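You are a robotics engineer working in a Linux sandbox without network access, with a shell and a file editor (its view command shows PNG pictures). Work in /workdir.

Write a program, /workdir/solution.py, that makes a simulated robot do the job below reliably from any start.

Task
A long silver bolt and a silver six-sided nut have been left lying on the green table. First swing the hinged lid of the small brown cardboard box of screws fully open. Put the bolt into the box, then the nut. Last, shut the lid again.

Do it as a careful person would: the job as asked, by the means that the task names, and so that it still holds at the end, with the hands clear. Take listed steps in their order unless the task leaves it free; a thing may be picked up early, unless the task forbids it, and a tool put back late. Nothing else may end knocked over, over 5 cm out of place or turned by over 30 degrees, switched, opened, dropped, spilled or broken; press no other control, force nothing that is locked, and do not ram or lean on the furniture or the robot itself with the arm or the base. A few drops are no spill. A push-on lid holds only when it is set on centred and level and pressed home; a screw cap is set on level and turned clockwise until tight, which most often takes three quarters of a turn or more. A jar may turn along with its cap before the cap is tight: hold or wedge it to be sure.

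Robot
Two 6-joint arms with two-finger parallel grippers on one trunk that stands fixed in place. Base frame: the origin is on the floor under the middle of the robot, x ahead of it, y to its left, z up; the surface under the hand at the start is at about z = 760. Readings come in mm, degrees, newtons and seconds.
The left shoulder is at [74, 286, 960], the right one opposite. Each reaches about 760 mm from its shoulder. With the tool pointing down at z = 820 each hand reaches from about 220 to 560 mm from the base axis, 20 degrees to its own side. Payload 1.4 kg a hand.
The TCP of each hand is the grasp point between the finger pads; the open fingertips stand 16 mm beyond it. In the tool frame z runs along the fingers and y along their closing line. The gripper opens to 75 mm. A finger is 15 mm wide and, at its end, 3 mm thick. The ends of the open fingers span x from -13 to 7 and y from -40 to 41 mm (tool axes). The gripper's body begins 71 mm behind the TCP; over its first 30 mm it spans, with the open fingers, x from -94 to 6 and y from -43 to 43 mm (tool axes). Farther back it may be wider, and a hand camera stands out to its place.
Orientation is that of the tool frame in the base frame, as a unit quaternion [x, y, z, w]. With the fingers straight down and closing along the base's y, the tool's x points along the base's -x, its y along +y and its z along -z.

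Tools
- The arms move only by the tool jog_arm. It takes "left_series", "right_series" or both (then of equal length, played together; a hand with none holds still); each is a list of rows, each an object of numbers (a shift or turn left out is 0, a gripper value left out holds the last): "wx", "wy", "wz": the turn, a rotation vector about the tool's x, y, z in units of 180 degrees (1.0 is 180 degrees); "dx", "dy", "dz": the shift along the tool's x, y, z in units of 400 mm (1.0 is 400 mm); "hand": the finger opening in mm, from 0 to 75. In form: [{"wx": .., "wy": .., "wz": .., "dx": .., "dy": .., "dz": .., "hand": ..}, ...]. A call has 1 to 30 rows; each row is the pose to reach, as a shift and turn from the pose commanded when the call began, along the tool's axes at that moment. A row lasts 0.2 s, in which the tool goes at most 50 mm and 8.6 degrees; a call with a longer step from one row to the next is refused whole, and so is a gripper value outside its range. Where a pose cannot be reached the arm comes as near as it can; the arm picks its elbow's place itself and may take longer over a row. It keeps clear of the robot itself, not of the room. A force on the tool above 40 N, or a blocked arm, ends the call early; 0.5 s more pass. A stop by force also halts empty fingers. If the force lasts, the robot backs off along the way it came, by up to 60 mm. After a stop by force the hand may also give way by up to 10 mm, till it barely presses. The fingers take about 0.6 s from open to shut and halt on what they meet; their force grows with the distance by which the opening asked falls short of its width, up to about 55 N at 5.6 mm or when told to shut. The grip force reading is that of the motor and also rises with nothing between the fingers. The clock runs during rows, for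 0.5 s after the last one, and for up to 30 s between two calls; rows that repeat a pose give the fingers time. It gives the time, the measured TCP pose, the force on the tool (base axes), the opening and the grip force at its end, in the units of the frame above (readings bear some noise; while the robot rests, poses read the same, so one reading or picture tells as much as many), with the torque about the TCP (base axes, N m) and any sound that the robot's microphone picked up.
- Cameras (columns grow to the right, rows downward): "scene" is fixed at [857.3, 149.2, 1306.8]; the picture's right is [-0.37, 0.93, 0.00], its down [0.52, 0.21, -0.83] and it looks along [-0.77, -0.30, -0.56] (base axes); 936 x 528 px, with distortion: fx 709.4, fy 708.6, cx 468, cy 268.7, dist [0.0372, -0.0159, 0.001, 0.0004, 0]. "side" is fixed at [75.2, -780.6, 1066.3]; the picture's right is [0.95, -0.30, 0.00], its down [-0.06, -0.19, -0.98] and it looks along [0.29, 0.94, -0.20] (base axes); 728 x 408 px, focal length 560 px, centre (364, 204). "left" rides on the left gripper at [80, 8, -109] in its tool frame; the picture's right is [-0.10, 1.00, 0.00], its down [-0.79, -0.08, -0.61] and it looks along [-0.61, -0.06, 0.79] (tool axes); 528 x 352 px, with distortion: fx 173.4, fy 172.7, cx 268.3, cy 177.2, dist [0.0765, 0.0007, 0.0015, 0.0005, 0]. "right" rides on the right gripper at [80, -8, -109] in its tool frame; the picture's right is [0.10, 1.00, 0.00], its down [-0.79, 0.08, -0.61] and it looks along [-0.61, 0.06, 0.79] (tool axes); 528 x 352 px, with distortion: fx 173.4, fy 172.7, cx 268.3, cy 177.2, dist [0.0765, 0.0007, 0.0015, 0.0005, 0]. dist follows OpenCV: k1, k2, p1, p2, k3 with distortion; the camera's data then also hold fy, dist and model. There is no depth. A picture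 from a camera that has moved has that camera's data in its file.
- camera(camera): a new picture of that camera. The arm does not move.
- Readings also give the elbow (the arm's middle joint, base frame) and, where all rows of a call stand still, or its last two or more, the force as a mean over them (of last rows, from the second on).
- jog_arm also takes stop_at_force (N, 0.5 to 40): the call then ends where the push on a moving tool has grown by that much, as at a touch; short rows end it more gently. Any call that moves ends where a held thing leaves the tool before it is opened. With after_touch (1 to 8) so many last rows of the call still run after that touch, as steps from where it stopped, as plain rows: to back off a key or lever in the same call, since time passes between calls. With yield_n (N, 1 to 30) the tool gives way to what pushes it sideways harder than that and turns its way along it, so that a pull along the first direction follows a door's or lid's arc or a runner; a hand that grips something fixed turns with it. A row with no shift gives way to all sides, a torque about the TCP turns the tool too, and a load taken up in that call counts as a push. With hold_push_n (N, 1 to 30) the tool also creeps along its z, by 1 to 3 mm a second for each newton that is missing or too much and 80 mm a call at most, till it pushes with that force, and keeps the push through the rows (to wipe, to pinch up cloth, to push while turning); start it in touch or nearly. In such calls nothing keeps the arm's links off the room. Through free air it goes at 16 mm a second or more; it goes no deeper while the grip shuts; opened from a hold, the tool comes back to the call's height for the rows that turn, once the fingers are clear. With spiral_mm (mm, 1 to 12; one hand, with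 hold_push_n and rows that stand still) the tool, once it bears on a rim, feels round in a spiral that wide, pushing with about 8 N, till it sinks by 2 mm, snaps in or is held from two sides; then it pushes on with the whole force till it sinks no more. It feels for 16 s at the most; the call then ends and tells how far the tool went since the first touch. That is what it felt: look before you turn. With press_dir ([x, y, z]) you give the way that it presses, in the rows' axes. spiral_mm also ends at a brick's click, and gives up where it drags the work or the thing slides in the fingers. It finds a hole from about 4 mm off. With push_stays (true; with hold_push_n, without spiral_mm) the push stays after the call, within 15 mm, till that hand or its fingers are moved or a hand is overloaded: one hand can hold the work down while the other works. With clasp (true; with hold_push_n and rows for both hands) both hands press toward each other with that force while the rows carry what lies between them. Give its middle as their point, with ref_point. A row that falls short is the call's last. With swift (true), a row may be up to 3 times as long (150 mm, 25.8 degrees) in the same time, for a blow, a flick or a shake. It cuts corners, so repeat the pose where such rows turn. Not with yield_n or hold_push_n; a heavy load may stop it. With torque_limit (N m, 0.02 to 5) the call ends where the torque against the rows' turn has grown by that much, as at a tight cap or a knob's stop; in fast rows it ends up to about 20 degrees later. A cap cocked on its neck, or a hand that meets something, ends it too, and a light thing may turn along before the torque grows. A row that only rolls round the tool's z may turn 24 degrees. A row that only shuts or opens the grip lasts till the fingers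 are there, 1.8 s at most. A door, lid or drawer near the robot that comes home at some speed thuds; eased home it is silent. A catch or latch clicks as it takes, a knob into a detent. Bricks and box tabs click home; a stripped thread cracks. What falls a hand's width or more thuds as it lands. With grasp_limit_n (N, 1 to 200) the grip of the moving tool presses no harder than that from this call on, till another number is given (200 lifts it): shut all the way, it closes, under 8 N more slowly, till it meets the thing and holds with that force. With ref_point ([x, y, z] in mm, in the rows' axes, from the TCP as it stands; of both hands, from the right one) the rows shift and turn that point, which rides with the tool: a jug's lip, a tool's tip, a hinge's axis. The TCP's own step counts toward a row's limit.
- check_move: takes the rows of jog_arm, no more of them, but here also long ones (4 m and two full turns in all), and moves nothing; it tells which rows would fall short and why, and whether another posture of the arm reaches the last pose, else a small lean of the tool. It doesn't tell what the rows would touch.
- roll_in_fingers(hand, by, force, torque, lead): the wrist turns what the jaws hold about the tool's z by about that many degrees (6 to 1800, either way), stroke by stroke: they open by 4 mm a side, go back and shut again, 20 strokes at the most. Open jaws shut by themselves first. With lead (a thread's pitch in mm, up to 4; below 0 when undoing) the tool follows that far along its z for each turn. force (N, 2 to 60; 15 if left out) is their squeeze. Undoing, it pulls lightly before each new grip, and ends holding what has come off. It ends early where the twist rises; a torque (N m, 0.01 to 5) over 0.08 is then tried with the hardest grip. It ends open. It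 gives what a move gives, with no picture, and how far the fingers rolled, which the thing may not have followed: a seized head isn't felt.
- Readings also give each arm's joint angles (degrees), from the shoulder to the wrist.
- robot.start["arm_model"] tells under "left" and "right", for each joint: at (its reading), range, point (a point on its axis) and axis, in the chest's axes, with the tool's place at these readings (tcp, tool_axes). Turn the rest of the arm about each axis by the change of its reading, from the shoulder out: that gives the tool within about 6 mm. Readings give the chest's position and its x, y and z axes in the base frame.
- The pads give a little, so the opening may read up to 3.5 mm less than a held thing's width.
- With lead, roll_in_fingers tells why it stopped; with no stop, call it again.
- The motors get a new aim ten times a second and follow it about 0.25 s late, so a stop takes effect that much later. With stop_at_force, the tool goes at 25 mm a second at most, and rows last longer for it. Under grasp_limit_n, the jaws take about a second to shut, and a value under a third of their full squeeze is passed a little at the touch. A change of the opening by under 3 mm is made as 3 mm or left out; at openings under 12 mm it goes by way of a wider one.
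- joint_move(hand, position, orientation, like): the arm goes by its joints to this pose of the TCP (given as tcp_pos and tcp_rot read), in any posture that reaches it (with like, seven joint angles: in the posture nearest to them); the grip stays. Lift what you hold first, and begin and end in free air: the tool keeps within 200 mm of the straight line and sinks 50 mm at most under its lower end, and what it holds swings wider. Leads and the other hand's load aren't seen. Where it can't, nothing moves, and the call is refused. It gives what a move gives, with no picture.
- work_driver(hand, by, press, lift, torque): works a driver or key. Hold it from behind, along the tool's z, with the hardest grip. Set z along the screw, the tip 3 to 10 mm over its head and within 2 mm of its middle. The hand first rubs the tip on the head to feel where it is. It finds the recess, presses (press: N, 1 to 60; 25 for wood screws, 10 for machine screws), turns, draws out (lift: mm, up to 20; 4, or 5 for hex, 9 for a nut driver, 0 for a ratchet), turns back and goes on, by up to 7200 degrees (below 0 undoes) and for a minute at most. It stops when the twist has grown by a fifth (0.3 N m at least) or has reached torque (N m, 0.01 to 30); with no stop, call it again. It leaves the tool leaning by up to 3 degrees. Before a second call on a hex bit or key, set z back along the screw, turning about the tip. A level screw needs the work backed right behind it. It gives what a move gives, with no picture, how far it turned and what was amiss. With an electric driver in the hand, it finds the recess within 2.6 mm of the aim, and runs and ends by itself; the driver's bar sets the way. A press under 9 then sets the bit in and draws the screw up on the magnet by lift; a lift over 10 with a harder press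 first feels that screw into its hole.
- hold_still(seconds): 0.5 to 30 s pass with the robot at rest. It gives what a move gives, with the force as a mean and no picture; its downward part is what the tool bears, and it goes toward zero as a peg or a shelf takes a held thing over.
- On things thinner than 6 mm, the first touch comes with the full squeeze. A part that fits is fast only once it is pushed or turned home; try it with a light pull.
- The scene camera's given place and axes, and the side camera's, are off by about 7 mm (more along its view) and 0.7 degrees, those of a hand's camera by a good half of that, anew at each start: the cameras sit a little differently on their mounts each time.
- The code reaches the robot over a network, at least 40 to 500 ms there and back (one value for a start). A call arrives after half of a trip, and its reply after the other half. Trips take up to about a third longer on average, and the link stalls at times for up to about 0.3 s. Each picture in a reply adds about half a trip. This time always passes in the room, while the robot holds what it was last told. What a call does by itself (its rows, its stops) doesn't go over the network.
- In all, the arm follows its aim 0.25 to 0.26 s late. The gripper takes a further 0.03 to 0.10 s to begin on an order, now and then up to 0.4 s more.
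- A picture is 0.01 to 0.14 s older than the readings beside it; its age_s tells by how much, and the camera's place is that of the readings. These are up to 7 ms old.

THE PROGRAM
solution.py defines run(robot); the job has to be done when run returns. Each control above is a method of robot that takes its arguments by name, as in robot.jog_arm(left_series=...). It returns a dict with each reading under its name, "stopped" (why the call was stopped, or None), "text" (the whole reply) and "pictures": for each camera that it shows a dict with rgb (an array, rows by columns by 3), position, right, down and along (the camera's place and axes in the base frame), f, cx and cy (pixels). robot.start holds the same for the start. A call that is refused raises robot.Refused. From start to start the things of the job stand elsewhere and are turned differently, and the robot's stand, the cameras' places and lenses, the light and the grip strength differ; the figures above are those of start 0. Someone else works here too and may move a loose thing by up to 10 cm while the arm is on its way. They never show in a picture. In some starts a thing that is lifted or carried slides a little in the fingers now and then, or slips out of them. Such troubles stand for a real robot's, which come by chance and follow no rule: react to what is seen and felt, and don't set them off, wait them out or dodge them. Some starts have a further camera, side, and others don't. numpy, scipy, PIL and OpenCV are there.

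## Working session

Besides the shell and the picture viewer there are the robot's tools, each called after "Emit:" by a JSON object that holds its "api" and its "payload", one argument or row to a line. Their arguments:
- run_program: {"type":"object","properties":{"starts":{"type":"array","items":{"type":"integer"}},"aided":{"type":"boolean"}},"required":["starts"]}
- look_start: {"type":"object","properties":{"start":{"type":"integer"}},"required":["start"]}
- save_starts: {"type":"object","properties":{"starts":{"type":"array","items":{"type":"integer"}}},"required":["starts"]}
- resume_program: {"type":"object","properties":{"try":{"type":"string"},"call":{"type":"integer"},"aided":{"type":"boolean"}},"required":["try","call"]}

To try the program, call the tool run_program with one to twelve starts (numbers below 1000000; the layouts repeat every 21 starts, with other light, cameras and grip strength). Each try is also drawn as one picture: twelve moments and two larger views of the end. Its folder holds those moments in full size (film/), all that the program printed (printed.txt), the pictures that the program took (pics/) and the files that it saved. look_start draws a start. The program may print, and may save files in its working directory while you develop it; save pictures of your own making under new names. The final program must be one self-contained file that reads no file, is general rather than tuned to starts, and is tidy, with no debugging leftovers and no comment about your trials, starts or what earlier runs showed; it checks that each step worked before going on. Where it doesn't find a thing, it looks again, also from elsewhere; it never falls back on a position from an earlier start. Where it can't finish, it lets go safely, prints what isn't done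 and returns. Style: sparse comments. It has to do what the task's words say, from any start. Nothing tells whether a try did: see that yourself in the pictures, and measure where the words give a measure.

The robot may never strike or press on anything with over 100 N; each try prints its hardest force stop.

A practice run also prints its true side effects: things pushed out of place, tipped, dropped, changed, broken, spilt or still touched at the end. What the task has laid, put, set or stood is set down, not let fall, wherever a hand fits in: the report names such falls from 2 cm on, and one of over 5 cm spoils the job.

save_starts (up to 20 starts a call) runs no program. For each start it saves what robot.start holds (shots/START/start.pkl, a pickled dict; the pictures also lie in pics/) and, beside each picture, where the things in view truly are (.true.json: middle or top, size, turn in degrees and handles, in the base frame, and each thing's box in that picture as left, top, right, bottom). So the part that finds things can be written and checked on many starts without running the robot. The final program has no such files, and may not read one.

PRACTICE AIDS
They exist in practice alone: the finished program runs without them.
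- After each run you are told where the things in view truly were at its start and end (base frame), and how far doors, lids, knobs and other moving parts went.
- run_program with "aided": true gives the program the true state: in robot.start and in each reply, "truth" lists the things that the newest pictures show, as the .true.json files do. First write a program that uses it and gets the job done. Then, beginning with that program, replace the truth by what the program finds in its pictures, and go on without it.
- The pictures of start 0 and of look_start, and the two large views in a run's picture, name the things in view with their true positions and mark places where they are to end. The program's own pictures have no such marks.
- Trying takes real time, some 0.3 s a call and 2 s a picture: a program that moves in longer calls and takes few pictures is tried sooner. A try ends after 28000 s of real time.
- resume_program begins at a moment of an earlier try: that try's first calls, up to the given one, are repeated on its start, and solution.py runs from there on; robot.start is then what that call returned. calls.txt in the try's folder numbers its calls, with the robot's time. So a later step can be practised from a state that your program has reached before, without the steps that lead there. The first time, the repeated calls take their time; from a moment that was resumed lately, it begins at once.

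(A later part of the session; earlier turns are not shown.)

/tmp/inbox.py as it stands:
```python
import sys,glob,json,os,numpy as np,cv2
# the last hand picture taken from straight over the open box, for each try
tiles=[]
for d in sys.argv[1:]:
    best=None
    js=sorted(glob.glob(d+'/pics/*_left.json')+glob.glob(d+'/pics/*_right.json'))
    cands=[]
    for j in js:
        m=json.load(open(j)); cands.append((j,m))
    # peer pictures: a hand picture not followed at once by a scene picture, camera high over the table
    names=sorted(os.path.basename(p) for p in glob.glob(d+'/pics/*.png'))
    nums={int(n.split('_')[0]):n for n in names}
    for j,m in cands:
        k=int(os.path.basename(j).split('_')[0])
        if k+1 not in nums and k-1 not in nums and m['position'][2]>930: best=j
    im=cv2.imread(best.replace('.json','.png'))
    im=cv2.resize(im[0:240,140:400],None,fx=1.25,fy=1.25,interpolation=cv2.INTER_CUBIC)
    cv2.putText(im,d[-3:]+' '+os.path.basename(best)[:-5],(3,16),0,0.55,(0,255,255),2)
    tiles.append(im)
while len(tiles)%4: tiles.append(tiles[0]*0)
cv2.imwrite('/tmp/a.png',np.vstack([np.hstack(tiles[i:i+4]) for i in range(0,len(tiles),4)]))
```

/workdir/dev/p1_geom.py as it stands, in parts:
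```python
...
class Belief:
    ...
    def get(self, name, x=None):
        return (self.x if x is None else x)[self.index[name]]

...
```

View /tmp/a.png

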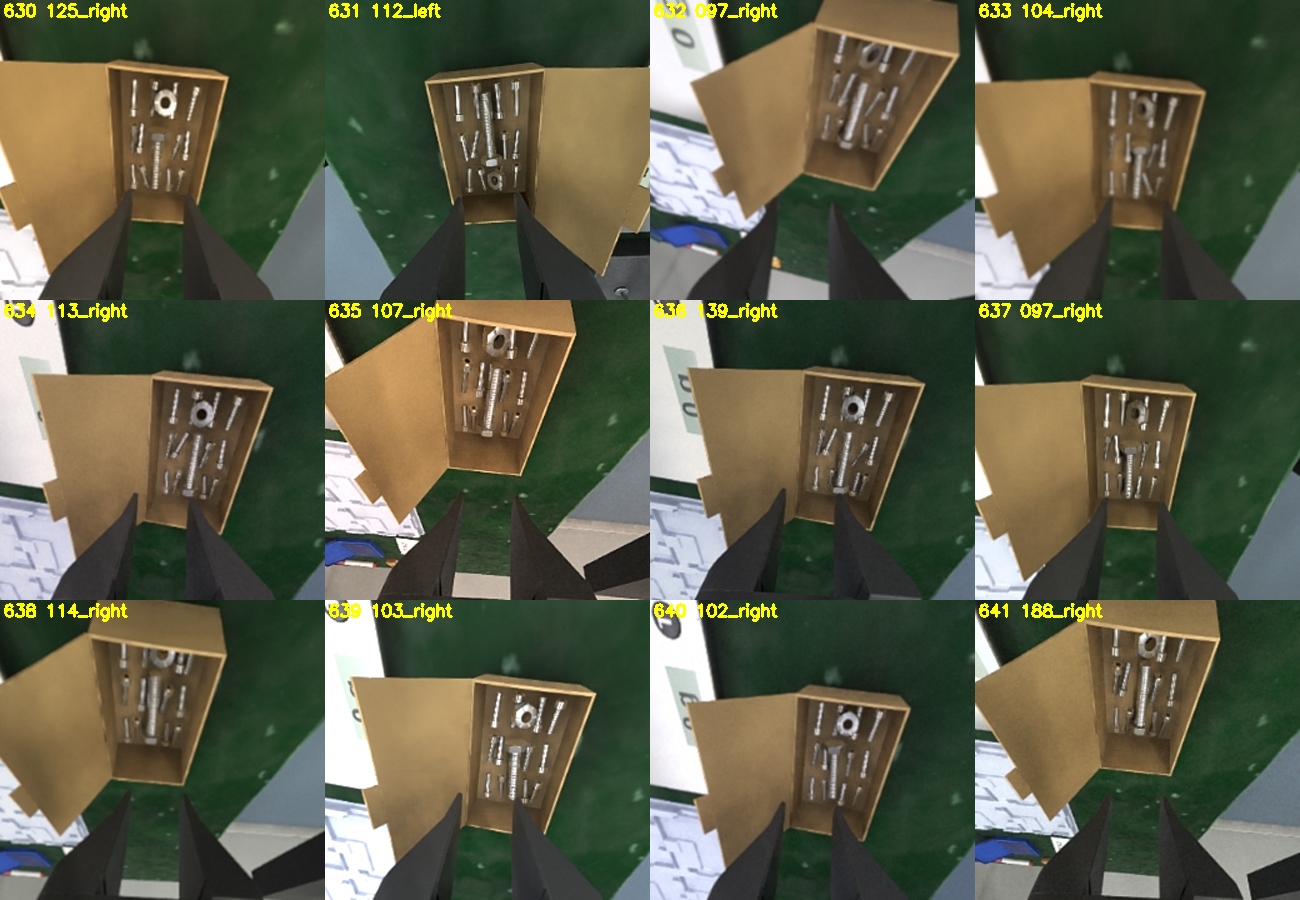

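Emit:
{"api": "run_program", "payload": {
  "starts": [642,643,644,645,646,647,648,649,650]
}}

```text
start 642: the program ran to its end; ended at 245 s after 132 calls; force stops 0; side effects: none; picture: runs/035_start642/film.png
truly, at the start (base frame, mm): screw box lid middle [379.0, -50.0, 811.0], turned to -0.0 degrees (shut 0.0, open 115.0); spare bolt middle [443.0, 107.0, 769.0], turned -153.0 degrees; box of screws top [380.0, -50.0, 761.0], turned -90.0 degrees; spare nut middle [452.0, -131.0, 764.0], turned 129.0 degrees; box of screws middle [380.0, -50.0, 785.0], turned -90.0 degrees; gauge zero key middle [519.0, -250.0, 921.0], slid to -0.0 (shut 0.0, open 2.0); orange gauge lifter middle [538.0, -225.0, 828.0], slid to -0.0 (shut 0.0, open 20.0); small steel-top scale tare button middle [514.0, -130.0, 779.0], slid to -0.0 (shut 0.0, open 2.0); thickness gauge middle [575.0, -250.0, 855.0], turned -90.0 degrees; small steel-top scale middle [600.0, -75.0, 769.0], turned -90.0 degrees
truly, at the end (base frame, mm): screw box lid middle [379.0, -50.0, 811.0], turned to -0.0 degrees (shut 0.0, open 115.0); box of screws top [380.0, -50.0, 761.0], turned -90.0 degrees; gauge zero key middle [519.0, -250.0, 921.0], slid to -0.0 (shut 0.0, open 2.0); orange gauge lifter middle [538.0, -225.0, 828.0], slid to -0.0 (shut 0.0, open 20.0); lot card middle [535.0, 410.0, 760.0], turned -97.0 degrees; thickness gauge middle [575.0, -250.0, 855.0], turned -90.0 degrees; box of screws middle [380.0, -50.0, 785.0], turned -90.0 degrees; small steel-top scale tare button middle [514.0, -130.0, 779.0], slid to -0.0 (shut 0.0, open 2.0); insulating tape strip middle [502.0, 515.0, 763.0], turned -90.0 degrees; tape liner plate middle [513.0,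 538.0, 761.0], turned -90.0 degrees; blue tester clamp middle [614.0, -461.0, 816.0], turned to 61.9 degrees (shut 0.0, open 62.0); insulating tape strip middle [502.0, 561.0, 763.0], turned -90.0 degrees; ink pad middle [664.0, 420.0, 767.0], turned -90.0 degrees; cell tray middle [655.0, 175.0, 766.0], turned -90.0 degrees; rubber stamp middle [615.0, 545.0, 799.0], turned -76.0 degrees; small steel-top scale middle [600.0, -75.0, 769.0], turned -90.0 degrees
truly, parts that move: screw box lid turns from 0 (shut) to 115 (open) degrees: -0 at the start, -0 to 117.4 on the way, -0 at the end; gauge zero key slides from 0 (shut) to 2 (open) mm: -0 at the start, -0 to -0 on the way, -0 at the end; orange gauge lifter slides from 0 (shut) to 20 (open) mm: -0 at the start, -0 to -0 on the way, -0 at the end; small steel-top scale tare button slides from 0 (shut) to 2 (open) mm: -0 at the start, -0 to -0 on the way, -0 at the end; blue tester clamp turns from 0 (shut) to 62 (open) degrees: 61.9 at the start, 61.9 to 61.9 on the way, 61.9 at the end
Done: the bolt and the nut are in the box, and its lid is shut.

start 643: the program ran to its end; ended at 219 s after 134 calls; force stops 0; side effects: none; picture: runs/035_start643/film.png
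truly, at the start (base frame, mm): screw box lid middle [429.0, 50.0, 811.0], turned to -0.0 degrees (shut 0.0, open 115.0); spare bolt middle [401.0, 211.0, 769.0], turned 156.0 degrees; spare nut middle [491.0, -133.0, 764.0], turned 2.0 degrees; box of screws middle [430.0, 50.0, 785.0], turned -90.0 degrees; gauge zero key middle [569.0, -150.0, 921.0], slid to -0.0 (shut 0.0, open 2.0); orange gauge lifter middle [588.0, -125.0, 828.0], slid to -0.0 (shut 0.0, open 20.0); small steel-top scale tare button middle [564.0, -30.0, 779.0], slid to -0.0 (shut 0.0, open 2.0); thickness gauge middle [625.0, -150.0, 855.0], turned -90.0 degrees
truly, at the end (base frame, mm): screw box lid middle [429.0, 50.0, 811.0], turned to -0.0 degrees (shut 0.0, open 115.0); gauge zero key middle [569.0, -150.0, 921.0], slid to -0.0 (shut 0.0, open 2.0); box of screws middle [430.0, 50.0, 785.0], turned -90.0 degrees; orange gauge lifter middle [588.0, -125.0, 828.0], slid to -0.0 (shut 0.0, open 20.0); blue tester clamp middle [664.0, -361.0, 816.0], turned to 61.9 degrees (shut 0.0, open 62.0); thickness gauge middle [625.0, -150.0, 855.0], turned -90.0 degrees; lot card middle [585.0, 510.0, 760.0], turned -97.0 degrees; tester power switch middle [687.0, -278.0, 801.0], turned to 22.0 degrees (shut -22.0, open 22.0); small steel-top scale tare button middle [564.0, -30.0, 779.0], slid to -0.0 (shut 0.0, open 2.0); battery cell middle [375.0, -725.0, 862.0], turned -88.0 degrees; battery cell middle [276.0, -728.0, 862.0], turned -89.0 degrees; insulating tape strip middle [552.0, 615.0, 763.0], turned -90.0 degrees; cell tray middle [705.0, 275.0, 766.0], turned -90.0 degrees
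truly, parts that move: screw box lid turns from 0 (shut) to 115 (open) degrees: -0 at the start, -0 to 116 on the way, -0 at the end; gauge zero key slides from 0 (shut) to 2 (open) mm: -0 at the start, -0 to -0 on the way, -0 at the end; orange gauge lifter slides from 0 (shut) to 20 (open) mm: -0 at the start, -0 to -0 on the way, -0 at the end; small steel-top scale tare button slides from 0 (shut) to 2 (open) mm: -0 at the start, -0 to -0 on the way, -0 at the end; blue tester clamp turns from 0 (shut) to 62 (open) degrees: 61.9 at the start, 61.9 to 61.9 on the way, 61.9 at the end; tester power switch turns from -22 (shut) to 22 (open) degrees: 22 at the start, 22 to 22 on the way, 22 at the end
Done: the bolt and the nut are in the box, and its lid is shut.

start 644: the program ran to its end; ended at 160 s after 102 calls; force stops 0; side effects: none; picture: runs/035_start644/film.png
truly, at the start (base frame, mm): screw box lid middle [429.0, 0.0, 811.0], turned to -0.0 degrees (shut 0.0, open 115.0); spare bolt middle [327.0, 64.0, 769.0], turned 8.0 degrees; box of screws top [430.0, 0.0, 761.0], turned -90.0 degrees; spare nut middle [370.0, -107.0, 764.0], turned 66.0 degrees; gauge zero key middle [569.0, -200.0, 921.0], slid to -0.0 (shut 0.0, open 2.0); box of screws middle [430.0, 0.0, 785.0], turned -90.0 degrees; orange gauge lifter middle [588.0, -175.0, 828.0], slid to -0.0 (shut 0.0, open 20.0); small steel-top scale tare button middle [564.0, -80.0, 779.0], slid to -0.0 (shut 0.0, open 2.0); thickness gauge middle [625.0, -200.0, 855.0], turned -90.0 degrees; small steel-top scale middle [650.0, -25.0, 769.0], turned -90.0 degrees
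truly, at the end (base frame, mm): screw box lid middle [429.0, 0.0, 811.0], turned to -0.0 degrees (shut 0.0, open 115.0); box of screws top [430.0, 0.0, 761.0], turned -90.0 degrees; gauge zero key middle [569.0, -200.0, 921.0], slid to -0.0 (shut 0.0, open 2.0); orange gauge lifter middle [588.0, -175.0, 828.0], slid to -0.0 (shut 0.0, open 20.0); lot card middle [585.0, 460.0, 760.0], turned -97.0 degrees; thickness gauge middle [625.0, -200.0, 855.0], turned -90.0 degrees; box of screws middle [430.0, 0.0, 785.0], turned -90.0 degrees; small steel-top scale tare button middle [564.0, -80.0, 779.0], slid to -0.0 (shut 0.0, open 2.0); blue tester clamp middle [664.0, -411.0, 816.0], turned to 61.9 degrees (shut 0.0, open 62.0); insulating tape strip middle [552.0, 565.0, 763.0], turned -90.0 degrees; tape liner plate middle [563.0, 588.0, 761.0], turned -90.0 degrees; insulating tape strip middle [552.0, 611.0, 763.0], turned -90.0 degrees
truly, parts that move: screw box lid turns from 0 (shut) to 115 (open) degrees: -0 at the start, -0 to 119.2 on the way, -0 at the end; gauge zero key slides from 0 (shut) to 2 (open) mm: -0 at the start, -0 to -0 on the way, -0 at the end; orange gauge lifter slides from 0 (shut) to 20 (open) mm: -0 at the start, -0 to -0 on the way, -0 at the end; small steel-top scale tare button slides from 0 (shut) to 2 (open) mm: -0 at the start, -0 to -0 on the way, -0 at the end; blue tester clamp turns from 0 (shut) to 62 (open) degrees: 61.9 at the start, 61.9 to 61.9 on the way, 61.9 at the end
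Done: the bolt and the nut are in the box, and its lid is shut.

start 645: the program ran to its end; ended at 174 s after 104 calls; force stops 0; side effects: none; picture: runs/035_start645/film.png
truly, at the start (base frame, mm): screw box lid middle [429.0, -50.0, 811.0], turned to -0.0 degrees (shut 0.0, open 115.0); spare bolt middle [330.0, 71.0, 769.0], turned -143.0 degrees; spare nut middle [381.0, -232.0, 764.0], turned -47.0 degrees; box of screws middle [430.0, -50.0, 785.0], turned -90.0 degrees; gauge zero key middle [569.0, -250.0, 921.0], slid to -0.0 (shut 0.0, open 2.0); orange gauge lifter middle [588.0, -225.0, 828.0], slid to -0.0 (shut 0.0, open 20.0); small steel-top scale tare button middle [564.0, -130.0, 779.0], slid to -0.0 (shut 0.0, open 2.0); thickness gauge middle [625.0, -250.0, 855.0], turned -90.0 degrees; small steel-top scale middle [650.0, -75.0, 769.0], turned -90.0 degrees
truly, at the end (base frame, mm): screw box lid middle [429.0, -50.0, 811.0], turned to -0.0 degrees (shut 0.0, open 115.0); gauge zero key middle [569.0, -250.0, 921.0], slid to -0.0 (shut 0.0, open 2.0); orange gauge lifter middle [588.0, -225.0, 828.0], slid to -0.0 (shut 0.0, open 20.0); box of screws middle [430.0, -50.0, 785.0], turned -90.0 degrees; lot card middle [585.0, 410.0, 760.0], turned -97.0 degrees; thickness gauge middle [625.0, -250.0, 855.0], turned -90.0 degrees; small steel-top scale tare button middle [564.0, -130.0, 779.0], slid to -0.0 (shut 0.0, open 2.0); insulating tape strip middle [552.0, 515.0, 763.0], turned -90.0 degrees; tape liner plate middle [563.0, 538.0, 761.0], turned -90.0 degrees; insulating tape strip middle [552.0, 561.0, 763.0], turned -90.0 degrees; blue tester clamp middle [664.0, -461.0, 816.0], turned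 to 61.9 degrees (shut 0.0, open 62.0); tester power switch middle [687.0, -378.0, 801.0], turned to 22.0 degrees (shut -22.0, open 22.0)
truly, parts that move: screw box lid turns from 0 (shut) to 115 (open) degrees: -0 at the start, -0 to 118 on the way, -0 at the end; gauge zero key slides from 0 (shut) to 2 (open) mm: -0 at the start, -0 to -0 on the way, -0 at the end; orange gauge lifter slides from 0 (shut) to 20 (open) mm: -0 at the start, -0 to -0 on the way, -0 at the end; small steel-top scale tare button slides from 0 (shut) to 2 (open) mm: -0 at the start, -0 to -0 on the way, -0 at the end; blue tester clamp turns from 0 (shut) to 62 (open) degrees: 61.9 at the start, 61.9 to 61.9 on the way, 61.9 at the end; tester power switch turns from -22 (shut) to 22 (open) degrees: 22 at the start, 22 to 22 on the way, 22 at the end
Done: the bolt and the nut are in the box, and its lid is shut.

start 646: the program ran to its end; ended at 231 s after 103 calls; force stops 0; side effects: none; picture: runs/035_start646/film.png
truly, at the start (base frame, mm): screw box lid middle [479.0, -50.0, 811.0], turned to -0.0 degrees (shut 0.0, open 115.0); spare bolt middle [448.0, 67.0, 769.0], turned -66.0 degrees; spare nut middle [399.0, -212.0, 764.0], turned -152.0 degrees; gauge zero key middle [619.0, -250.0, 921.0], slid to -0.0 (shut 0.0, open 2.0); box of screws middle [480.0, -50.0, 785.0], turned -90.0 degrees; orange gauge lifter middle [638.0, -225.0, 828.0], slid to -0.0 (shut 0.0, open 20.0); small steel-top scale tare button middle [614.0, -130.0, 779.0], slid to -0.0 (shut 0.0, open 2.0); thickness gauge middle [675.0, -250.0, 855.0], turned -90.0 degrees
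truly, at the end (base frame, mm): screw box lid middle [479.0, -50.0, 811.0], turned to -0.0 degrees (shut 0.0, open 115.0); gauge zero key middle [619.0, -250.0, 921.0], slid to -0.0 (shut 0.0, open 2.0); orange gauge lifter middle [638.0, -225.0, 828.0], slid to -0.0 (shut 0.0, open 20.0); box of screws middle [480.0, -50.0, 785.0], turned -90.0 degrees; lot card middle [635.0, 410.0, 760.0], turned -97.0 degrees; small steel-top scale tare button middle [614.0, -130.0, 779.0], slid to -0.0 (shut 0.0, open 2.0); thickness gauge middle [675.0, -250.0, 855.0], turned -90.0 degrees; insulating tape strip middle [602.0, 515.0, 763.0], turned -90.0 degrees; tape liner plate middle [613.0, 538.0, 761.0], turned -90.0 degrees; insulating tape strip middle [602.0, 561.0, 763.0], turned -90.0 degrees; blue tester clamp middle [714.0, -461.0, 816.0], turned to 61.9 degrees (shut 0.0, open 62.0)
truly, parts that move: screw box lid turns from 0 (shut) to 115 (open) degrees: -0 at the start, -0 to 115.9 on the way, -0 at the end; gauge zero key slides from 0 (shut) to 2 (open) mm: -0 at the start, -0 to -0 on the way, -0 at the end; orange gauge lifter slides from 0 (shut) to 20 (open) mm: -0 at the start, -0 to -0 on the way, -0 at the end; small steel-top scale tare button slides from 0 (shut) to 2 (open) mm: -0 at the start, -0 to -0 on the way, -0 at the end; blue tester clamp turns from 0 (shut) to 62 (open) degrees: 61.9 at the start, 61.9 to 61.9 on the way, 61.9 at the end
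Done: the bolt and the nut are in the box, and its lid is shut.

start 647: the program ran to its end; ended at 153 s after 104 calls; force stops 0; side effects: none; picture: runs/035_start647/film.png
truly, at the start (base frame, mm): screw box lid middle [429.0, -50.0, 811.0], turned to -0.0 degrees (shut 0.0, open 115.0); spare bolt middle [366.0, 47.0, 769.0], turned -3.0 degrees; spare nut middle [390.0, -339.0, 764.0], turned 9.0 degrees; box of screws middle [430.0, -50.0, 785.0], turned -90.0 degrees; orange gauge lifter middle [588.0, -225.0, 828.0], slid to -0.0 (shut 0.0, open 20.0); small steel-top scale tare button middle [564.0, -130.0, 779.0], slid to -0.0 (shut 0.0, open 2.0); thickness gauge middle [625.0, -250.0, 855.0], turned -90.0 degrees; insulating tape strip middle [552.0, 515.0, 763.0], turned -90.0 degrees; insulating tape strip middle [552.0, 561.0, 763.0], turned -90.0 degrees; lot card middle [585.0, 410.0, 760.0], turned -97.0 degrees; tape liner plate middle [563.0, 538.0, 761.0], turned -90.0 degrees; small steel-top scale middle [650.0, -75.0, 769.0], turned -90.0 degrees; tester power switch middle [687.0, -378.0, 801.0], turned to 22.0 degrees (shut -22.0, open 22.0)
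truly, at the end (base frame, mm): screw box lid middle [429.0, -50.0, 811.0], turned to -0.0 degrees (shut 0.0, open 115.0); orange gauge lifter middle [588.0, -225.0, 828.0], slid to -0.0 (shut 0.0, open 20.0); box of screws middle [430.0, -50.0, 785.0], turned -90.0 degrees; lot card middle [585.0, 410.0, 760.0], turned -97.0 degrees; thickness gauge middle [625.0, -250.0, 855.0], turned -90.0 degrees; small steel-top scale tare button middle [564.0, -130.0, 779.0], slid to -0.0 (shut 0.0, open 2.0); insulating tape strip middle [552.0, 515.0, 763.0], turned -90.0 degrees; tape liner plate middle [563.0, 538.0, 761.0], turned -90.0 degrees; insulating tape strip middle [552.0, 561.0, 763.0], turned -90.0 degrees; blue tester clamp middle [664.0, -461.0, 816.0], turned to 61.9 degrees (shut 0.0, open 62.0)
truly, parts that move: screw box lid turns from 0 (shut) to 115 (open) degrees: -0 at the start, -0 to 117.2 on the way, -0 at the end; orange gauge lifter slides from 0 (shut) to 20 (open) mm: -0 at the start, -0 to -0 on the way, -0 at the end; small steel-top scale tare button slides from 0 (shut) to 2 (open) mm: -0 at the start, -0 to -0 on the way, -0 at the end; tester power switch turns from -22 (shut) to 22 (open) degrees: 22 at the start, 22 to 22 on the way, 22 at the end; blue tester clamp turns from 0 (shut) to 62 (open) degrees: 61.9 at the start, 61.9 to 61.9 on the way, 61.9 at the end; gauge zero key slides from 0 (shut) to 2 (open) mm: -0 at the start, -0 to -0 on the way, -0 at the end
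Done: the bolt and the nut are in the box, and its lid is shut.

start 648: the program ran to its end; ended at 175 s after 112 calls; force stops 0; side effects: none; picture: runs/035_start648/film.png
truly, at the start (base frame, mm): screw box lid middle [429.0, 0.0, 811.0], turned to -0.0 degrees (shut 0.0, open 115.0); spare bolt middle [314.0, 111.0, 769.0], turned 122.0 degrees; spare nut middle [434.0, -83.0, 764.0], turned -67.0 degrees; box of screws middle [430.0, 0.0, 785.0], turned -90.0 degrees; gauge zero key middle [569.0, -200.0, 921.0], slid to -0.0 (shut 0.0, open 2.0); small steel-top scale tare button middle [564.0, -80.0, 779.0], slid to -0.0 (shut 0.0, open 2.0); orange gauge lifter middle [588.0, -175.0, 828.0], slid to -0.0 (shut 0.0, open 20.0); thickness gauge middle [625.0, -200.0, 855.0], turned -90.0 degrees; small steel-top scale middle [650.0, -25.0, 769.0], turned -90.0 degrees
truly, at the end (base frame, mm): screw box lid middle [429.0, 0.0, 811.0], turned to -0.0 degrees (shut 0.0, open 115.0); gauge zero key middle [569.0, -200.0, 921.0], slid to -0.0 (shut 0.0, open 2.0); orange gauge lifter middle [588.0, -175.0, 828.0], slid to -0.0 (shut 0.0, open 20.0); lot card middle [585.0, 460.0, 760.0], turned -97.0 degrees; thickness gauge middle [625.0, -200.0, 855.0], turned -90.0 degrees; box of screws middle [430.0, 0.0, 785.0], turned -90.0 degrees; blue tester clamp middle [664.0, -411.0, 816.0], turned to 61.9 degrees (shut 0.0, open 62.0); small steel-top scale tare button middle [564.0, -80.0, 779.0], slid to -0.0 (shut 0.0, open 2.0); insulating tape strip middle [552.0, 565.0, 763.0], turned -90.0 degrees; tester power switch middle [687.0, -328.0, 801.0], turned to 22.0 degrees (shut -22.0, open 22.0); tape liner plate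 middle [563.0, 588.0, 761.0], turned -90.0 degrees; insulating tape strip middle [552.0, 611.0, 763.0], turned -90.0 degrees; cell tray middle [705.0, 225.0, 766.0], turned -90.0 degrees
truly, parts that move: screw box lid turns from 0 (shut) to 115 (open) degrees: -0 at the start, -0 to 116.3 on the way, -0 at the end; gauge zero key slides from 0 (shut) to 2 (open) mm: -0 at the start, -0 to -0 on the way, -0 at the end; small steel-top scale tare button slides from 0 (shut) to 2 (open) mm: -0 at the start, -0 to -0 on the way, -0 at the end; orange gauge lifter slides from 0 (shut) to 20 (open) mm: -0 at the start, -0 to -0 on the way, -0 at the end; blue tester clamp turns from 0 (shut) to 62 (open) degrees: 61.9 at the start, 61.9 to 61.9 on the way, 61.9 at the end; tester power switch turns from -22 (shut) to 22 (open) degrees: 22 at the start, 22 to 22 on the way, 22 at the end
Done: the bolt and the nut are in the box, and its lid is shut.

start 649: the program ran to its end; ended at 166 s after 103 calls; force stops 0; side effects: none; picture: runs/035_start649/film.png
truly, at the start (base frame, mm): screw box lid middle [429.0, 0.0, 811.0], turned to -0.0 degrees (shut 0.0, open 115.0); spare bolt middle [324.0, 136.0, 769.0], turned -3.0 degrees; box of screws top [430.0, 0.0, 761.0], turned -90.0 degrees; spare nut middle [412.0, -113.0, 764.0], turned 121.0 degrees; box of screws middle [430.0, 0.0, 785.0], turned -90.0 degrees; gauge zero key middle [569.0, -200.0, 921.0], slid to -0.0 (shut 0.0, open 2.0); small steel-top scale tare button middle [564.0, -80.0, 779.0], slid to -0.0 (shut 0.0, open 2.0); orange gauge lifter middle [588.0, -175.0, 828.0], slid to -0.0 (shut 0.0, open 20.0); thickness gauge middle [625.0, -200.0, 855.0], turned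 -90.0 degrees
truly, at the end (base frame, mm): screw box lid middle [429.0, 0.0, 811.0], turned to -0.0 degrees (shut 0.0, open 115.0); box of screws top [430.0, 0.0, 761.0], turned -90.0 degrees; gauge zero key middle [569.0, -200.0, 921.0], slid to -0.0 (shut 0.0, open 2.0); orange gauge lifter middle [588.0, -175.0, 828.0], slid to -0.0 (shut 0.0, open 20.0); lot card middle [585.0, 460.0, 760.0], turned -97.0 degrees; thickness gauge middle [625.0, -200.0, 855.0], turned -90.0 degrees; box of screws middle [430.0, 0.0, 785.0], turned -90.0 degrees; blue tester clamp middle [664.0, -411.0, 816.0], turned to 61.9 degrees (shut 0.0, open 62.0); small steel-top scale tare button middle [564.0, -80.0, 779.0], slid to -0.0 (shut 0.0, open 2.0); insulating tape strip middle [552.0, 565.0, 763.0], turned -90.0 degrees; tape liner plate middle [563.0, 588.0, 761.0], turned -90.0 degrees; insulating tape strip middle [552.0, 611.0, 763.0], turned -90.0 degrees
truly, parts that move: screw box lid turns from 0 (shut) to 115 (open) degrees: -0 at the start, -0 to 114.2 on the way, -0 at the end; gauge zero key slides from 0 (shut) to 2 (open) mm: -0 at the start, -0 to -0 on the way, -0 at the end; small steel-top scale tare button slides from 0 (shut) to 2 (open) mm: -0 at the start, -0 to -0 on the way, -0 at the end; orange gauge lifter slides from 0 (shut) to 20 (open) mm: -0 at the start, -0 to -0 on the way, -0 at the end; blue tester clamp turns from 0 (shut) to 62 (open) degrees: 61.9 at the start, 61.9 to 61.9 on the way, 61.9 at the end
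Done: the bolt and the nut are in the box, and its lid is shut.

start 650: the program ran to its end; ended at 168 s after 100 calls; force stops 0; side effects: none; picture: runs/035_start650/film.png
truly, at the start (base frame, mm): screw box lid middle [429.0, -50.0, 811.0], turned to -0.0 degrees (shut 0.0, open 115.0); spare bolt middle [401.0, 61.0, 769.0], turned -38.0 degrees; spare nut middle [293.0, -242.0, 764.0], turned 146.0 degrees; box of screws middle [430.0, -50.0, 785.0], turned -90.0 degrees; orange gauge lifter middle [588.0, -225.0, 828.0], slid to -0.0 (shut 0.0, open 20.0); small steel-top scale tare button middle [564.0, -130.0, 779.0], slid to -0.0 (shut 0.0, open 2.0); thickness gauge middle [625.0, -250.0, 855.0], turned -90.0 degrees
truly, at the end (base frame, mm): screw box lid middle [429.0, -50.0, 811.0], turned to -0.0 degrees (shut 0.0, open 115.0); orange gauge lifter middle [588.0, -225.0, 828.0], slid to -0.0 (shut 0.0, open 20.0); box of screws middle [430.0, -50.0, 785.0], turned -90.0 degrees; thickness gauge middle [625.0, -250.0, 855.0], turned -90.0 degrees; lot card middle [585.0, 410.0, 760.0], turned -97.0 degrees; small steel-top scale tare button middle [564.0, -130.0, 779.0], slid to -0.0 (shut 0.0, open 2.0); insulating tape strip middle [552.0, 515.0, 763.0], turned -90.0 degrees; tape liner plate middle [563.0, 538.0, 761.0], turned -90.0 degrees; insulating tape strip middle [552.0, 561.0, 763.0], turned -90.0 degrees; blue tester clamp middle [664.0, -461.0, 816.0], turned to 61.9 degrees (shut 0.0, open 62.0)
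truly, parts that move: screw box lid turns from 0 (shut) to 115 (open) degrees: -0 at the start, -0 to 115.9 on the way, -0 at the end; orange gauge lifter slides from 0 (shut) to 20 (open) mm: -0 at the start, -0 to -0 on the way, -0 at the end; small steel-top scale tare button slides from 0 (shut) to 2 (open) mm: -0 at the start, -0 to -0 on the way, -0 at the end; blue tester clamp turns from 0 (shut) to 62 (open) degrees: 61.9 at the start, 61.9 to 61.9 on the way, 61.9 at the end; cell tabs turns from 0 (shut) to 20 (open) degrees: -0 at the start, -0 to -0 on the way, -0 at the end; top pedestal drawer slides from 0 (shut) to 455 (open) mm: 0 at the start, 0 to 0 on the way, 0 at the end; gauge zero key slides from 0 (shut) to 2 (open) mm: -0 at the start, -0 to -0 on the way, -0 at the end
Done: the bolt and the nut are in the box, and its lid is shut.
```

```bash
cd /workdir; python /tmp/inbox.py runs/035_start*; python /tmp/w21.py runs/035_start*
```

```text
642 n@0(449,-130) b@0(439,104) GRASP@20(452,-135) n@37(337,-199) GRASP@81(439,102) GRASP@117(337,-204)
643 b@0(405,218) n@4(492,-124) GRASP@41(395,211) GRASP@79(487,-135) GRASP@107(487,-133)
644 n@0(363,-96) b@0(317,73) GRASP@45(321,63) GRASP@80(369,-111)
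645 n@0(388,-200) b@0(334,93) GRASP@50(360,121) GRASP@82(382,-236)
646 n@0(388,-214) b@0(438,63) GRASP@46(447,80) GRASP@81(401,-209)
647 b@0(353,37) n@0(383,-345) GRASP@44(368,52) GRASP@82(390,-342)
648 b@0(324,113) n@0(446,-81) GRASP@53(306,109) GRASP@92(429,-82)
649 b@0(329,129) GRASP@47(315,136) GRASP@82(414,-112)
650 b@0(406,65) GRASP@47(400,65) GRASP@78(295,-240)
```

View /tmp/a.png

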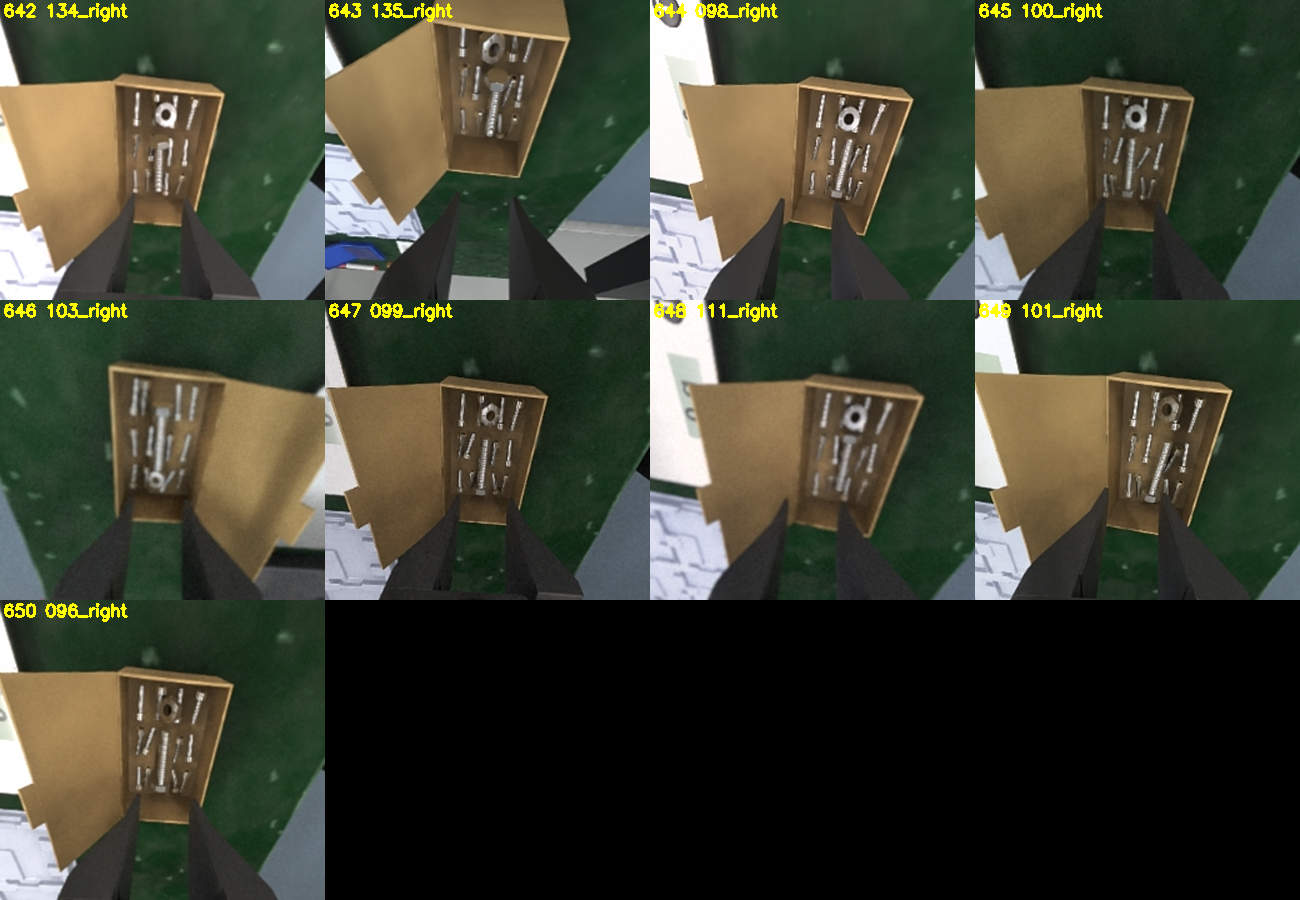

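```bash
cd /workdir; cmp solution.py dev/bak/final_v3.py && echo saved; for r in 034_start630:38:56 034_start641:14:56 035_start643:72:88; do IFS=: read d a b <<<"$r"; echo "== $d"; awk -v a=$a -v b=$b '$1>=a && $1<=b {printf "%s %s %s | ", $1,$2,substr($4,1,3)}' runs/$d/calls.txt; echo; done; ls runs/034_start630/pics | grep png | sed -n 20,34p | tr '\n' ' '
```

```text
saved
== 034_start630
38 65.9 cam | 39 67.1 jog | 40 67.2 cam | 41 68.6 jog | 42 68.7 cam | 43 69.8 jog | 44 71.2 jog | 45 72.8 jog | 46 75.0 jog | 47 75.1 cam | 48 75.3 cam | 49 77.0 jog | 50 77.8 jog | 51 82.9 jog | 52 83.0 cam | 53 83.2 cam | 54 83.4 cam | 55 83.7 cam | 56 96.5 jog | 
== 034_start641
14 32.6 jog | 15 33.9 jog | 16 35.1 jog | 17 35.4 cam | 18 37.0 jog | 19 37.4 cam | 20 39.1 jog | 21 40.6 jog | 22 41.6 jog | 23 43.0 jog | 24 43.2 cam | 25 44.6 jog | 26 46.2 jog | 27 48.2 jog | 28 49.8 jog | 29 51.2 jog | 30 57.8 jog | 31 58.2 cam | 32 58.6 cam | 33 59.1 cam | 34 59.5 cam | 35 76.5 jog | 36 76.8 cam | 37 77.3 cam | 38 79.7 jog | 39 80.7 jog | 40 81.7 jog | 41 82.0 cam | 42 83.4 jog | 43 84.4 jog | 44 84.7 cam | 45 86.2 jog | 46 86.5 cam | 47 87.7 jog | 48 89.3 jog | 49 91.7 jog | 50 93.1 jog | 51 94.5 jog | 52 100.0 jog | 53 100.3 cam | 54 100.7 cam | 55 101.2 cam | 56 101.6 cam | 
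== 035_start643
72 118.0 jog | 73 123.3 jog | 74 123.5 cam | 75 123.8 cam | 76 124.2 cam | 77 124.5 cam | 78 137.7 jog | 79 137.9 cam | 80 138.3 cam | 81 141.8 jog | 82 142.1 cam | 83 142.4 cam | 84 144.8 jog | 85 145.0 cam | 86 146.2 jog | 87 147.2 jog | 88 148.2 jog | 
033_side.png 034_right.png 035_left.png 038_left.png 039_scene.png 044_left.png 047_left.png 049_left.png 055_left.png 056_scene.png 061_scene.png 062_side.png 063_right.png 064_left.png 067_left.png 
```

```bash
cd /workdir; awk '$1>=60 && $1<=104 {printf "%s %s %s | ", $1,$2,substr($4,1,3)}' runs/035_start643/calls.txt; cat > solution.py <<'EOF'
def run(robot):
    s = robot.start
    print(s["t"], "widths", s["left_grip_width"], s["right_grip_width"], "tcp", s["left_tcp_pos"], s["right_tcp_pos"], "stopped:", s.get("stopped"))
EOF
```

```text
60 104.8 jog | 61 105.7 jog | 62 106.7 jog | 63 106.9 cam | 64 108.2 jog | 65 108.5 cam | 66 109.9 jog | 67 110.2 cam | 68 111.4 jog | 69 113.0 jog | 70 115.1 jog | 71 116.6 jog | 72 118.0 jog | 73 123.3 jog | 74 123.5 cam | 75 123.8 cam | 76 124.2 cam | 77 124.5 cam | 78 137.7 jog | 79 137.9 cam | 80 138.3 cam | 81 141.8 jog | 82 142.1 cam | 83 142.4 cam | 84 144.8 jog | 85 145.0 cam | 86 146.2 jog | 87 147.2 jog | 88 148.2 jog | 89 149.1 jog | 90 149.3 cam | 91 150.8 jog | 92 151.0 cam | 93 152.3 jog | 94 153.4 jog | 95 154.8 jog | 96 155.0 cam | 97 156.2 jog | 98 157.2 jog | 99 158.2 jog | 100 159.5 jog | 101 159.7 cam | 102 161.0 jog | 103 162.5 jog | 104 164.5 jog | 
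```

Emit:
{"api": "resume_program", "payload": {
  "try": "034_start630",
  "call": 46
}}

```text
start 630: the program ran to its end; ended at 75 s after 0 calls; force stops 0; side effects: none; picture: runs/036_start630/film.png
truly, at the start (base frame, mm): screw box lid middle [429.0, -50.0, 811.0], turned to -0.0 degrees (shut 0.0, open 115.0); spare bolt middle [322.0, 33.0, 769.0], turned 78.0 degrees; spare nut middle [328.0, -259.0, 764.0], turned -26.0 degrees; gauge zero key middle [569.0, -250.0, 921.0], slid to -0.0 (shut 0.0, open 2.0); box of screws middle [430.0, -50.0, 785.0], turned -90.0 degrees; orange gauge lifter middle [588.0, -225.0, 828.0], slid to -0.0 (shut 0.0, open 20.0); small steel-top scale tare button middle [564.0, -130.0, 779.0], slid to -0.0 (shut 0.0, open 2.0); thickness gauge middle [625.0, -250.0, 855.0], turned -90.0 degrees; small steel-top scale middle [650.0, -75.0, 769.0], turned -90.0 degrees
truly, at the end (base frame, mm): screw box lid middle [482.0, -50.0, 844.0], turned to 115.0 degrees (shut 0.0, open 115.0); spare bolt middle [321.0, 51.0, 769.0], turned 78.0 degrees; box of screws top [430.0, -50.0, 761.0], turned -90.0 degrees; spare nut middle [328.0, -259.0, 764.0], turned -26.0 degrees; M5 socket screw middle [406.0, -50.0, 765.0], turned 173.0 degrees; M5 socket screw middle [438.0, -16.0, 765.0], turned -12.0 degrees; box of screws middle [430.0, -50.0, 785.0], turned -90.0 degrees; M5 socket screw middle [422.0, -48.0, 765.0], turned -8.0 degrees; M5 socket screw middle [454.0, -15.0, 765.0], turned 172.0 degrees; M5 socket screw middle [438.0, -52.0, 765.0], turned 172.0 degrees; M5 socket screw middle [406.0, -84.0, 765.0], turned -17.0 degrees; M5 socket screw middle [422.0, -84.0, 765.0],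 turned 167.0 degrees; M5 socket screw middle [454.0, -52.0, 765.0], turned -18.0 degrees; M5 socket screw middle [438.0, -85.0, 765.0], turned -14.0 degrees; M5 socket screw middle [454.0, -83.0, 765.0], turned 166.0 degrees; gauge zero key middle [569.0, -250.0, 921.0], slid to -0.0 (shut 0.0, open 2.0)
truly, parts that move: screw box lid turns from 0 (shut) to 115 (open) degrees: -0 at the start, -0 to 115 on the way, 115 at the end; gauge zero key slides from 0 (shut) to 2 (open) mm: -0 at the start, -0 to -0 on the way, -0 at the end; orange gauge lifter slides from 0 (shut) to 20 (open) mm: -0 at the start, -0 to -0 on the way, -0 at the end; small steel-top scale tare button slides from 0 (shut) to 2 (open) mm: -0 at the start, -0 to -0 on the way, -0 at the end; blue tester clamp turns from 0 (shut) to 62 (open) degrees: 61.9 at the start, 61.9 to 61.9 on the way, 61.9 at the end
75.0 widths 0.0 75.0 tcp [320.4, 21.0, 848.8] [325.7, -319.1, 974.5] stopped: stopped in row 5 (left hand): the held thing left the tool; the commanded pose is now the measured one
```

Emit:
{"api": "resume_program", "payload": {
  "try": "034_start641",
  "call": 27
}}

```text
start 641: the program ran to its end; ended at 48 s after 0 calls; force stops 0; side effects: none; picture: runs/037_start641/film.png
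truly, at the start (base frame, mm): screw box lid middle [479.0, 0.0, 811.0], turned to -0.0 degrees (shut 0.0, open 115.0); spare bolt middle [492.0, 219.0, 769.0], turned 41.0 degrees; box of screws top [480.0, 0.0, 761.0], turned -90.0 degrees; spare nut middle [553.0, -113.0, 764.0], turned -91.0 degrees; box of screws middle [480.0, 0.0, 785.0], turned -90.0 degrees; gauge zero key middle [619.0, -200.0, 921.0], slid to -0.0 (shut 0.0, open 2.0); orange gauge lifter middle [638.0, -175.0, 828.0], slid to -0.0 (shut 0.0, open 20.0); small steel-top scale tare button middle [614.0, -80.0, 779.0], slid to -0.0 (shut 0.0, open 2.0); thickness gauge middle [675.0, -200.0, 855.0], turned -90.0 degrees
truly, at the end (base frame, mm): screw box lid middle [479.0, 0.0, 811.0], turned to -0.0 degrees (shut 0.0, open 115.0); spare bolt middle [492.0, 219.0, 769.0], turned 41.0 degrees; box of screws top [480.0, 0.0, 761.0], turned -90.0 degrees; spare nut middle [559.0, -113.0, 764.0], turned -89.0 degrees; small steel-top scale tare button middle [614.0, -80.0, 779.0], slid to -0.0 (shut 0.0, open 2.0); box of screws middle [480.0, 0.0, 785.0], turned -90.0 degrees; orange gauge lifter middle [638.0, -175.0, 828.0], slid to -0.0 (shut 0.0, open 20.0); gauge zero key middle [619.0, -200.0, 921.0], slid to -0.0 (shut 0.0, open 2.0); thickness gauge middle [675.0, -200.0, 855.0], turned -90.0 degrees; small steel-top scale middle [700.0, -25.0, 769.0], turned -90.0 degrees; tester power switch middle [737.0, -328.0, 801.0], turned to 22.0 degrees (shut -22.0, open 22.0); blue tester clamp middle [714.0, -411.0, 816.0], turned to 61.9 degrees (shut 0.0, open 62.0); lot card middle [635.0, 460.0, 760.0], turned -97.0 degrees; cell tray middle [755.0, 225.0, 766.0], turned -90.0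 degrees; red-flagged battery cell middle [855.0, 163.0, 767.0], turned -90.0 degrees; reject bin middle [950.0, -150.0, 790.0], turned -90.0 degrees
truly, parts that move: screw box lid turns from 0 (shut) to 115 (open) degrees: -0 at the start, -0 to -0 on the way, -0 at the end; gauge zero key slides from 0 (shut) to 2 (open) mm: -0 at the start, -0 to -0 on the way, -0 at the end; orange gauge lifter slides from 0 (shut) to 20 (open) mm: -0 at the start, -0 to -0 on the way, -0 at the end; small steel-top scale tare button slides from 0 (shut) to 2 (open) mm: -0 at the start, -0 to -0 on the way, -0 at the end; blue tester clamp turns from 0 (shut) to 62 (open) degrees: 61.9 at the start, 61.9 to 61.9 on the way, 61.9 at the end; line breaker turns from -22 (shut) to 22 (open) degrees: 22 at the start, 22 to 22 on the way, 22 at the end; tester power switch turns from -22 (shut) to 22 (open) degrees: 22 at the start, 22 to 22 on the way, 22 at the end
48.2 widths 74.9 0.0 tcp [310.7, 313.7, 970.4] [526.8, -118.6, 796.8] stopped: None
```

Emit:
{"api": "resume_program", "payload": {
  "try": "034_start641",
  "call": 49
}}

```text
start 641: the program ran to its end; ended at 91 s after 0 calls; force stops 0; side effects: nut is still touched; picture: runs/038_start641/film.png
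truly, at the start (base frame, mm): screw box lid middle [479.0, 0.0, 811.0], turned to -0.0 degrees (shut 0.0, open 115.0); spare bolt middle [492.0, 219.0, 769.0], turned 41.0 degrees; box of screws top [480.0, 0.0, 761.0], turned -90.0 degrees; spare nut middle [553.0, -113.0, 764.0], turned -91.0 degrees; box of screws middle [480.0, 0.0, 785.0], turned -90.0 degrees; gauge zero key middle [619.0, -200.0, 921.0], slid to -0.0 (shut 0.0, open 2.0); orange gauge lifter middle [638.0, -175.0, 828.0], slid to -0.0 (shut 0.0, open 20.0); small steel-top scale tare button middle [614.0, -80.0, 779.0], slid to -0.0 (shut 0.0, open 2.0); thickness gauge middle [675.0, -200.0, 855.0], turned -90.0 degrees
truly, at the end (base frame, mm): screw box lid middle [479.0, 0.0, 811.0], turned to -0.0 degrees (shut 0.0, open 115.0); spare bolt middle [492.0, 219.0, 769.0], turned 41.0 degrees; box of screws top [480.0, 0.0, 761.0], turned -90.0 degrees; spare nut middle [549.0, -112.0, 788.0], turned -93.0 degrees; small steel-top scale tare button middle [614.0, -80.0, 779.0], slid to -0.0 (shut 0.0, open 2.0); orange gauge lifter middle [638.0, -175.0, 828.0], slid to -0.0 (shut 0.0, open 20.0); box of screws middle [480.0, 0.0, 785.0], turned -90.0 degrees; thickness gauge middle [675.0, -200.0, 855.0], turned -90.0 degrees; gauge zero key middle [619.0, -200.0, 921.0], slid to -0.0 (shut 0.0, open 2.0); small steel-top scale middle [700.0, -25.0, 769.0], turned -90.0 degrees; blue tester clamp middle [714.0, -411.0, 816.0], turned to 61.9 degrees (shut 0.0, open 62.0); cell tray middle [755.0, 225.0, 766.0], turned -90.0 degrees; reject bin middle [950.0, -150.0, 790.0], turned -90.0 degrees; red-flagged battery cell middle [855.0, 163.0, 767.0], turned -90.0 degrees; lot card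 middle [635.0, 460.0, 760.0], turned -97.0 degrees; line breaker middle [917.0, -295.0, 820.0], turned to 22.0 degrees (shut -22.0, open 22.0)
truly, parts that move: screw box lid turns from 0 (shut) to 115 (open) degrees: -0 at the start, -0 to -0 on the way, -0 at the end; gauge zero key slides from 0 (shut) to 2 (open) mm: -0 at the start, -0 to -0 on the way, -0 at the end; orange gauge lifter slides from 0 (shut) to 20 (open) mm: -0 at the start, -0 to -0 on the way, -0 at the end; small steel-top scale tare button slides from 0 (shut) to 2 (open) mm: -0 at the start, -0 to -0 on the way, -0 at the end; tester power switch turns from -22 (shut) to 22 (open) degrees: 22 at the start, 22 to 22 on the way, 22 at the end; blue tester clamp turns from 0 (shut) to 62 (open) degrees: 61.9 at the start, 61.9 to 61.9 on the way, 61.9 at the end; line breaker turns from -22 (shut) to 22 (open) degrees: 22 at the start, 22 to 22 on the way, 22 at the end
91.3 widths 74.9 15.5 tcp [310.4, 313.7, 970.0] [547.1, -120.4, 797.4] stopped: None
```

Emit:
{"api": "resume_program", "payload": {
  "try": "034_start641",
  "call": 26
}}

```text
start 641: the program ran to its end; ended at 46 s after 0 calls; force stops 0; side effects: nut is still touched; picture: runs/039_start641/film.png
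truly, at the start (base frame, mm): screw box lid middle [479.0, 0.0, 811.0], turned to -0.0 degrees (shut 0.0, open 115.0); spare bolt middle [492.0, 219.0, 769.0], turned 41.0 degrees; box of screws top [480.0, 0.0, 761.0], turned -90.0 degrees; spare nut middle [553.0, -113.0, 764.0], turned -91.0 degrees; box of screws middle [480.0, 0.0, 785.0], turned -90.0 degrees; gauge zero key middle [619.0, -200.0, 921.0], slid to -0.0 (shut 0.0, open 2.0); orange gauge lifter middle [638.0, -175.0, 828.0], slid to -0.0 (shut 0.0, open 20.0); small steel-top scale tare button middle [614.0, -80.0, 779.0], slid to -0.0 (shut 0.0, open 2.0); thickness gauge middle [675.0, -200.0, 855.0], turned -90.0 degrees
truly, at the end (base frame, mm): screw box lid middle [479.0, 0.0, 811.0], turned to -0.0 degrees (shut 0.0, open 115.0); spare bolt middle [492.0, 219.0, 769.0], turned 41.0 degrees; box of screws top [480.0, 0.0, 761.0], turned -90.0 degrees; spare nut middle [559.0, -113.0, 764.0], turned -89.0 degrees; small steel-top scale tare button middle [614.0, -80.0, 779.0], slid to -0.0 (shut 0.0, open 2.0); orange gauge lifter middle [638.0, -175.0, 828.0], slid to -0.0 (shut 0.0, open 20.0); box of screws middle [480.0, 0.0, 785.0], turned -90.0 degrees; thickness gauge middle [675.0, -200.0, 855.0], turned -90.0 degrees; small steel-top scale middle [700.0, -25.0, 769.0], turned -90.0 degrees; gauge zero key middle [619.0, -200.0, 921.0], slid to -0.0 (shut 0.0, open 2.0); tester power switch middle [737.0, -328.0, 801.0], turned to 22.0 degrees (shut -22.0, open 22.0); blue tester clamp middle [714.0, -411.0, 816.0], turned to 61.9 degrees (shut 0.0, open 62.0); cell tray middle [755.0, 225.0, 766.0], turned -90.0 degrees; red-flagged battery cell middle [855.0, 163.0, 767.0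], turned -90.0 degrees; reject bin middle [950.0, -150.0, 790.0], turned -90.0 degrees; lot card middle [635.0, 460.0, 760.0], turned -97.0 degrees
truly, parts that move: screw box lid turns from 0 (shut) to 115 (open) degrees: -0 at the start, -0 to -0 on the way, -0 at the end; gauge zero key slides from 0 (shut) to 2 (open) mm: -0 at the start, -0 to -0 on the way, -0 at the end; orange gauge lifter slides from 0 (shut) to 20 (open) mm: -0 at the start, -0 to -0 on the way, -0 at the end; small steel-top scale tare button slides from 0 (shut) to 2 (open) mm: -0 at the start, -0 to -0 on the way, -0 at the end; blue tester clamp turns from 0 (shut) to 62 (open) degrees: 61.9 at the start, 61.9 to 61.9 on the way, 61.9 at the end; line breaker turns from -22 (shut) to 22 (open) degrees: 22 at the start, 22 to 22 on the way, 22 at the end; tester power switch turns from -22 (shut) to 22 (open) degrees: 22 at the start, 22 to 22 on the way, 22 at the end
46.2 widths 74.9 0.0 tcp [310.7, 313.7, 970.4] [548.3, -114.9, 775.2] stopped: None
```

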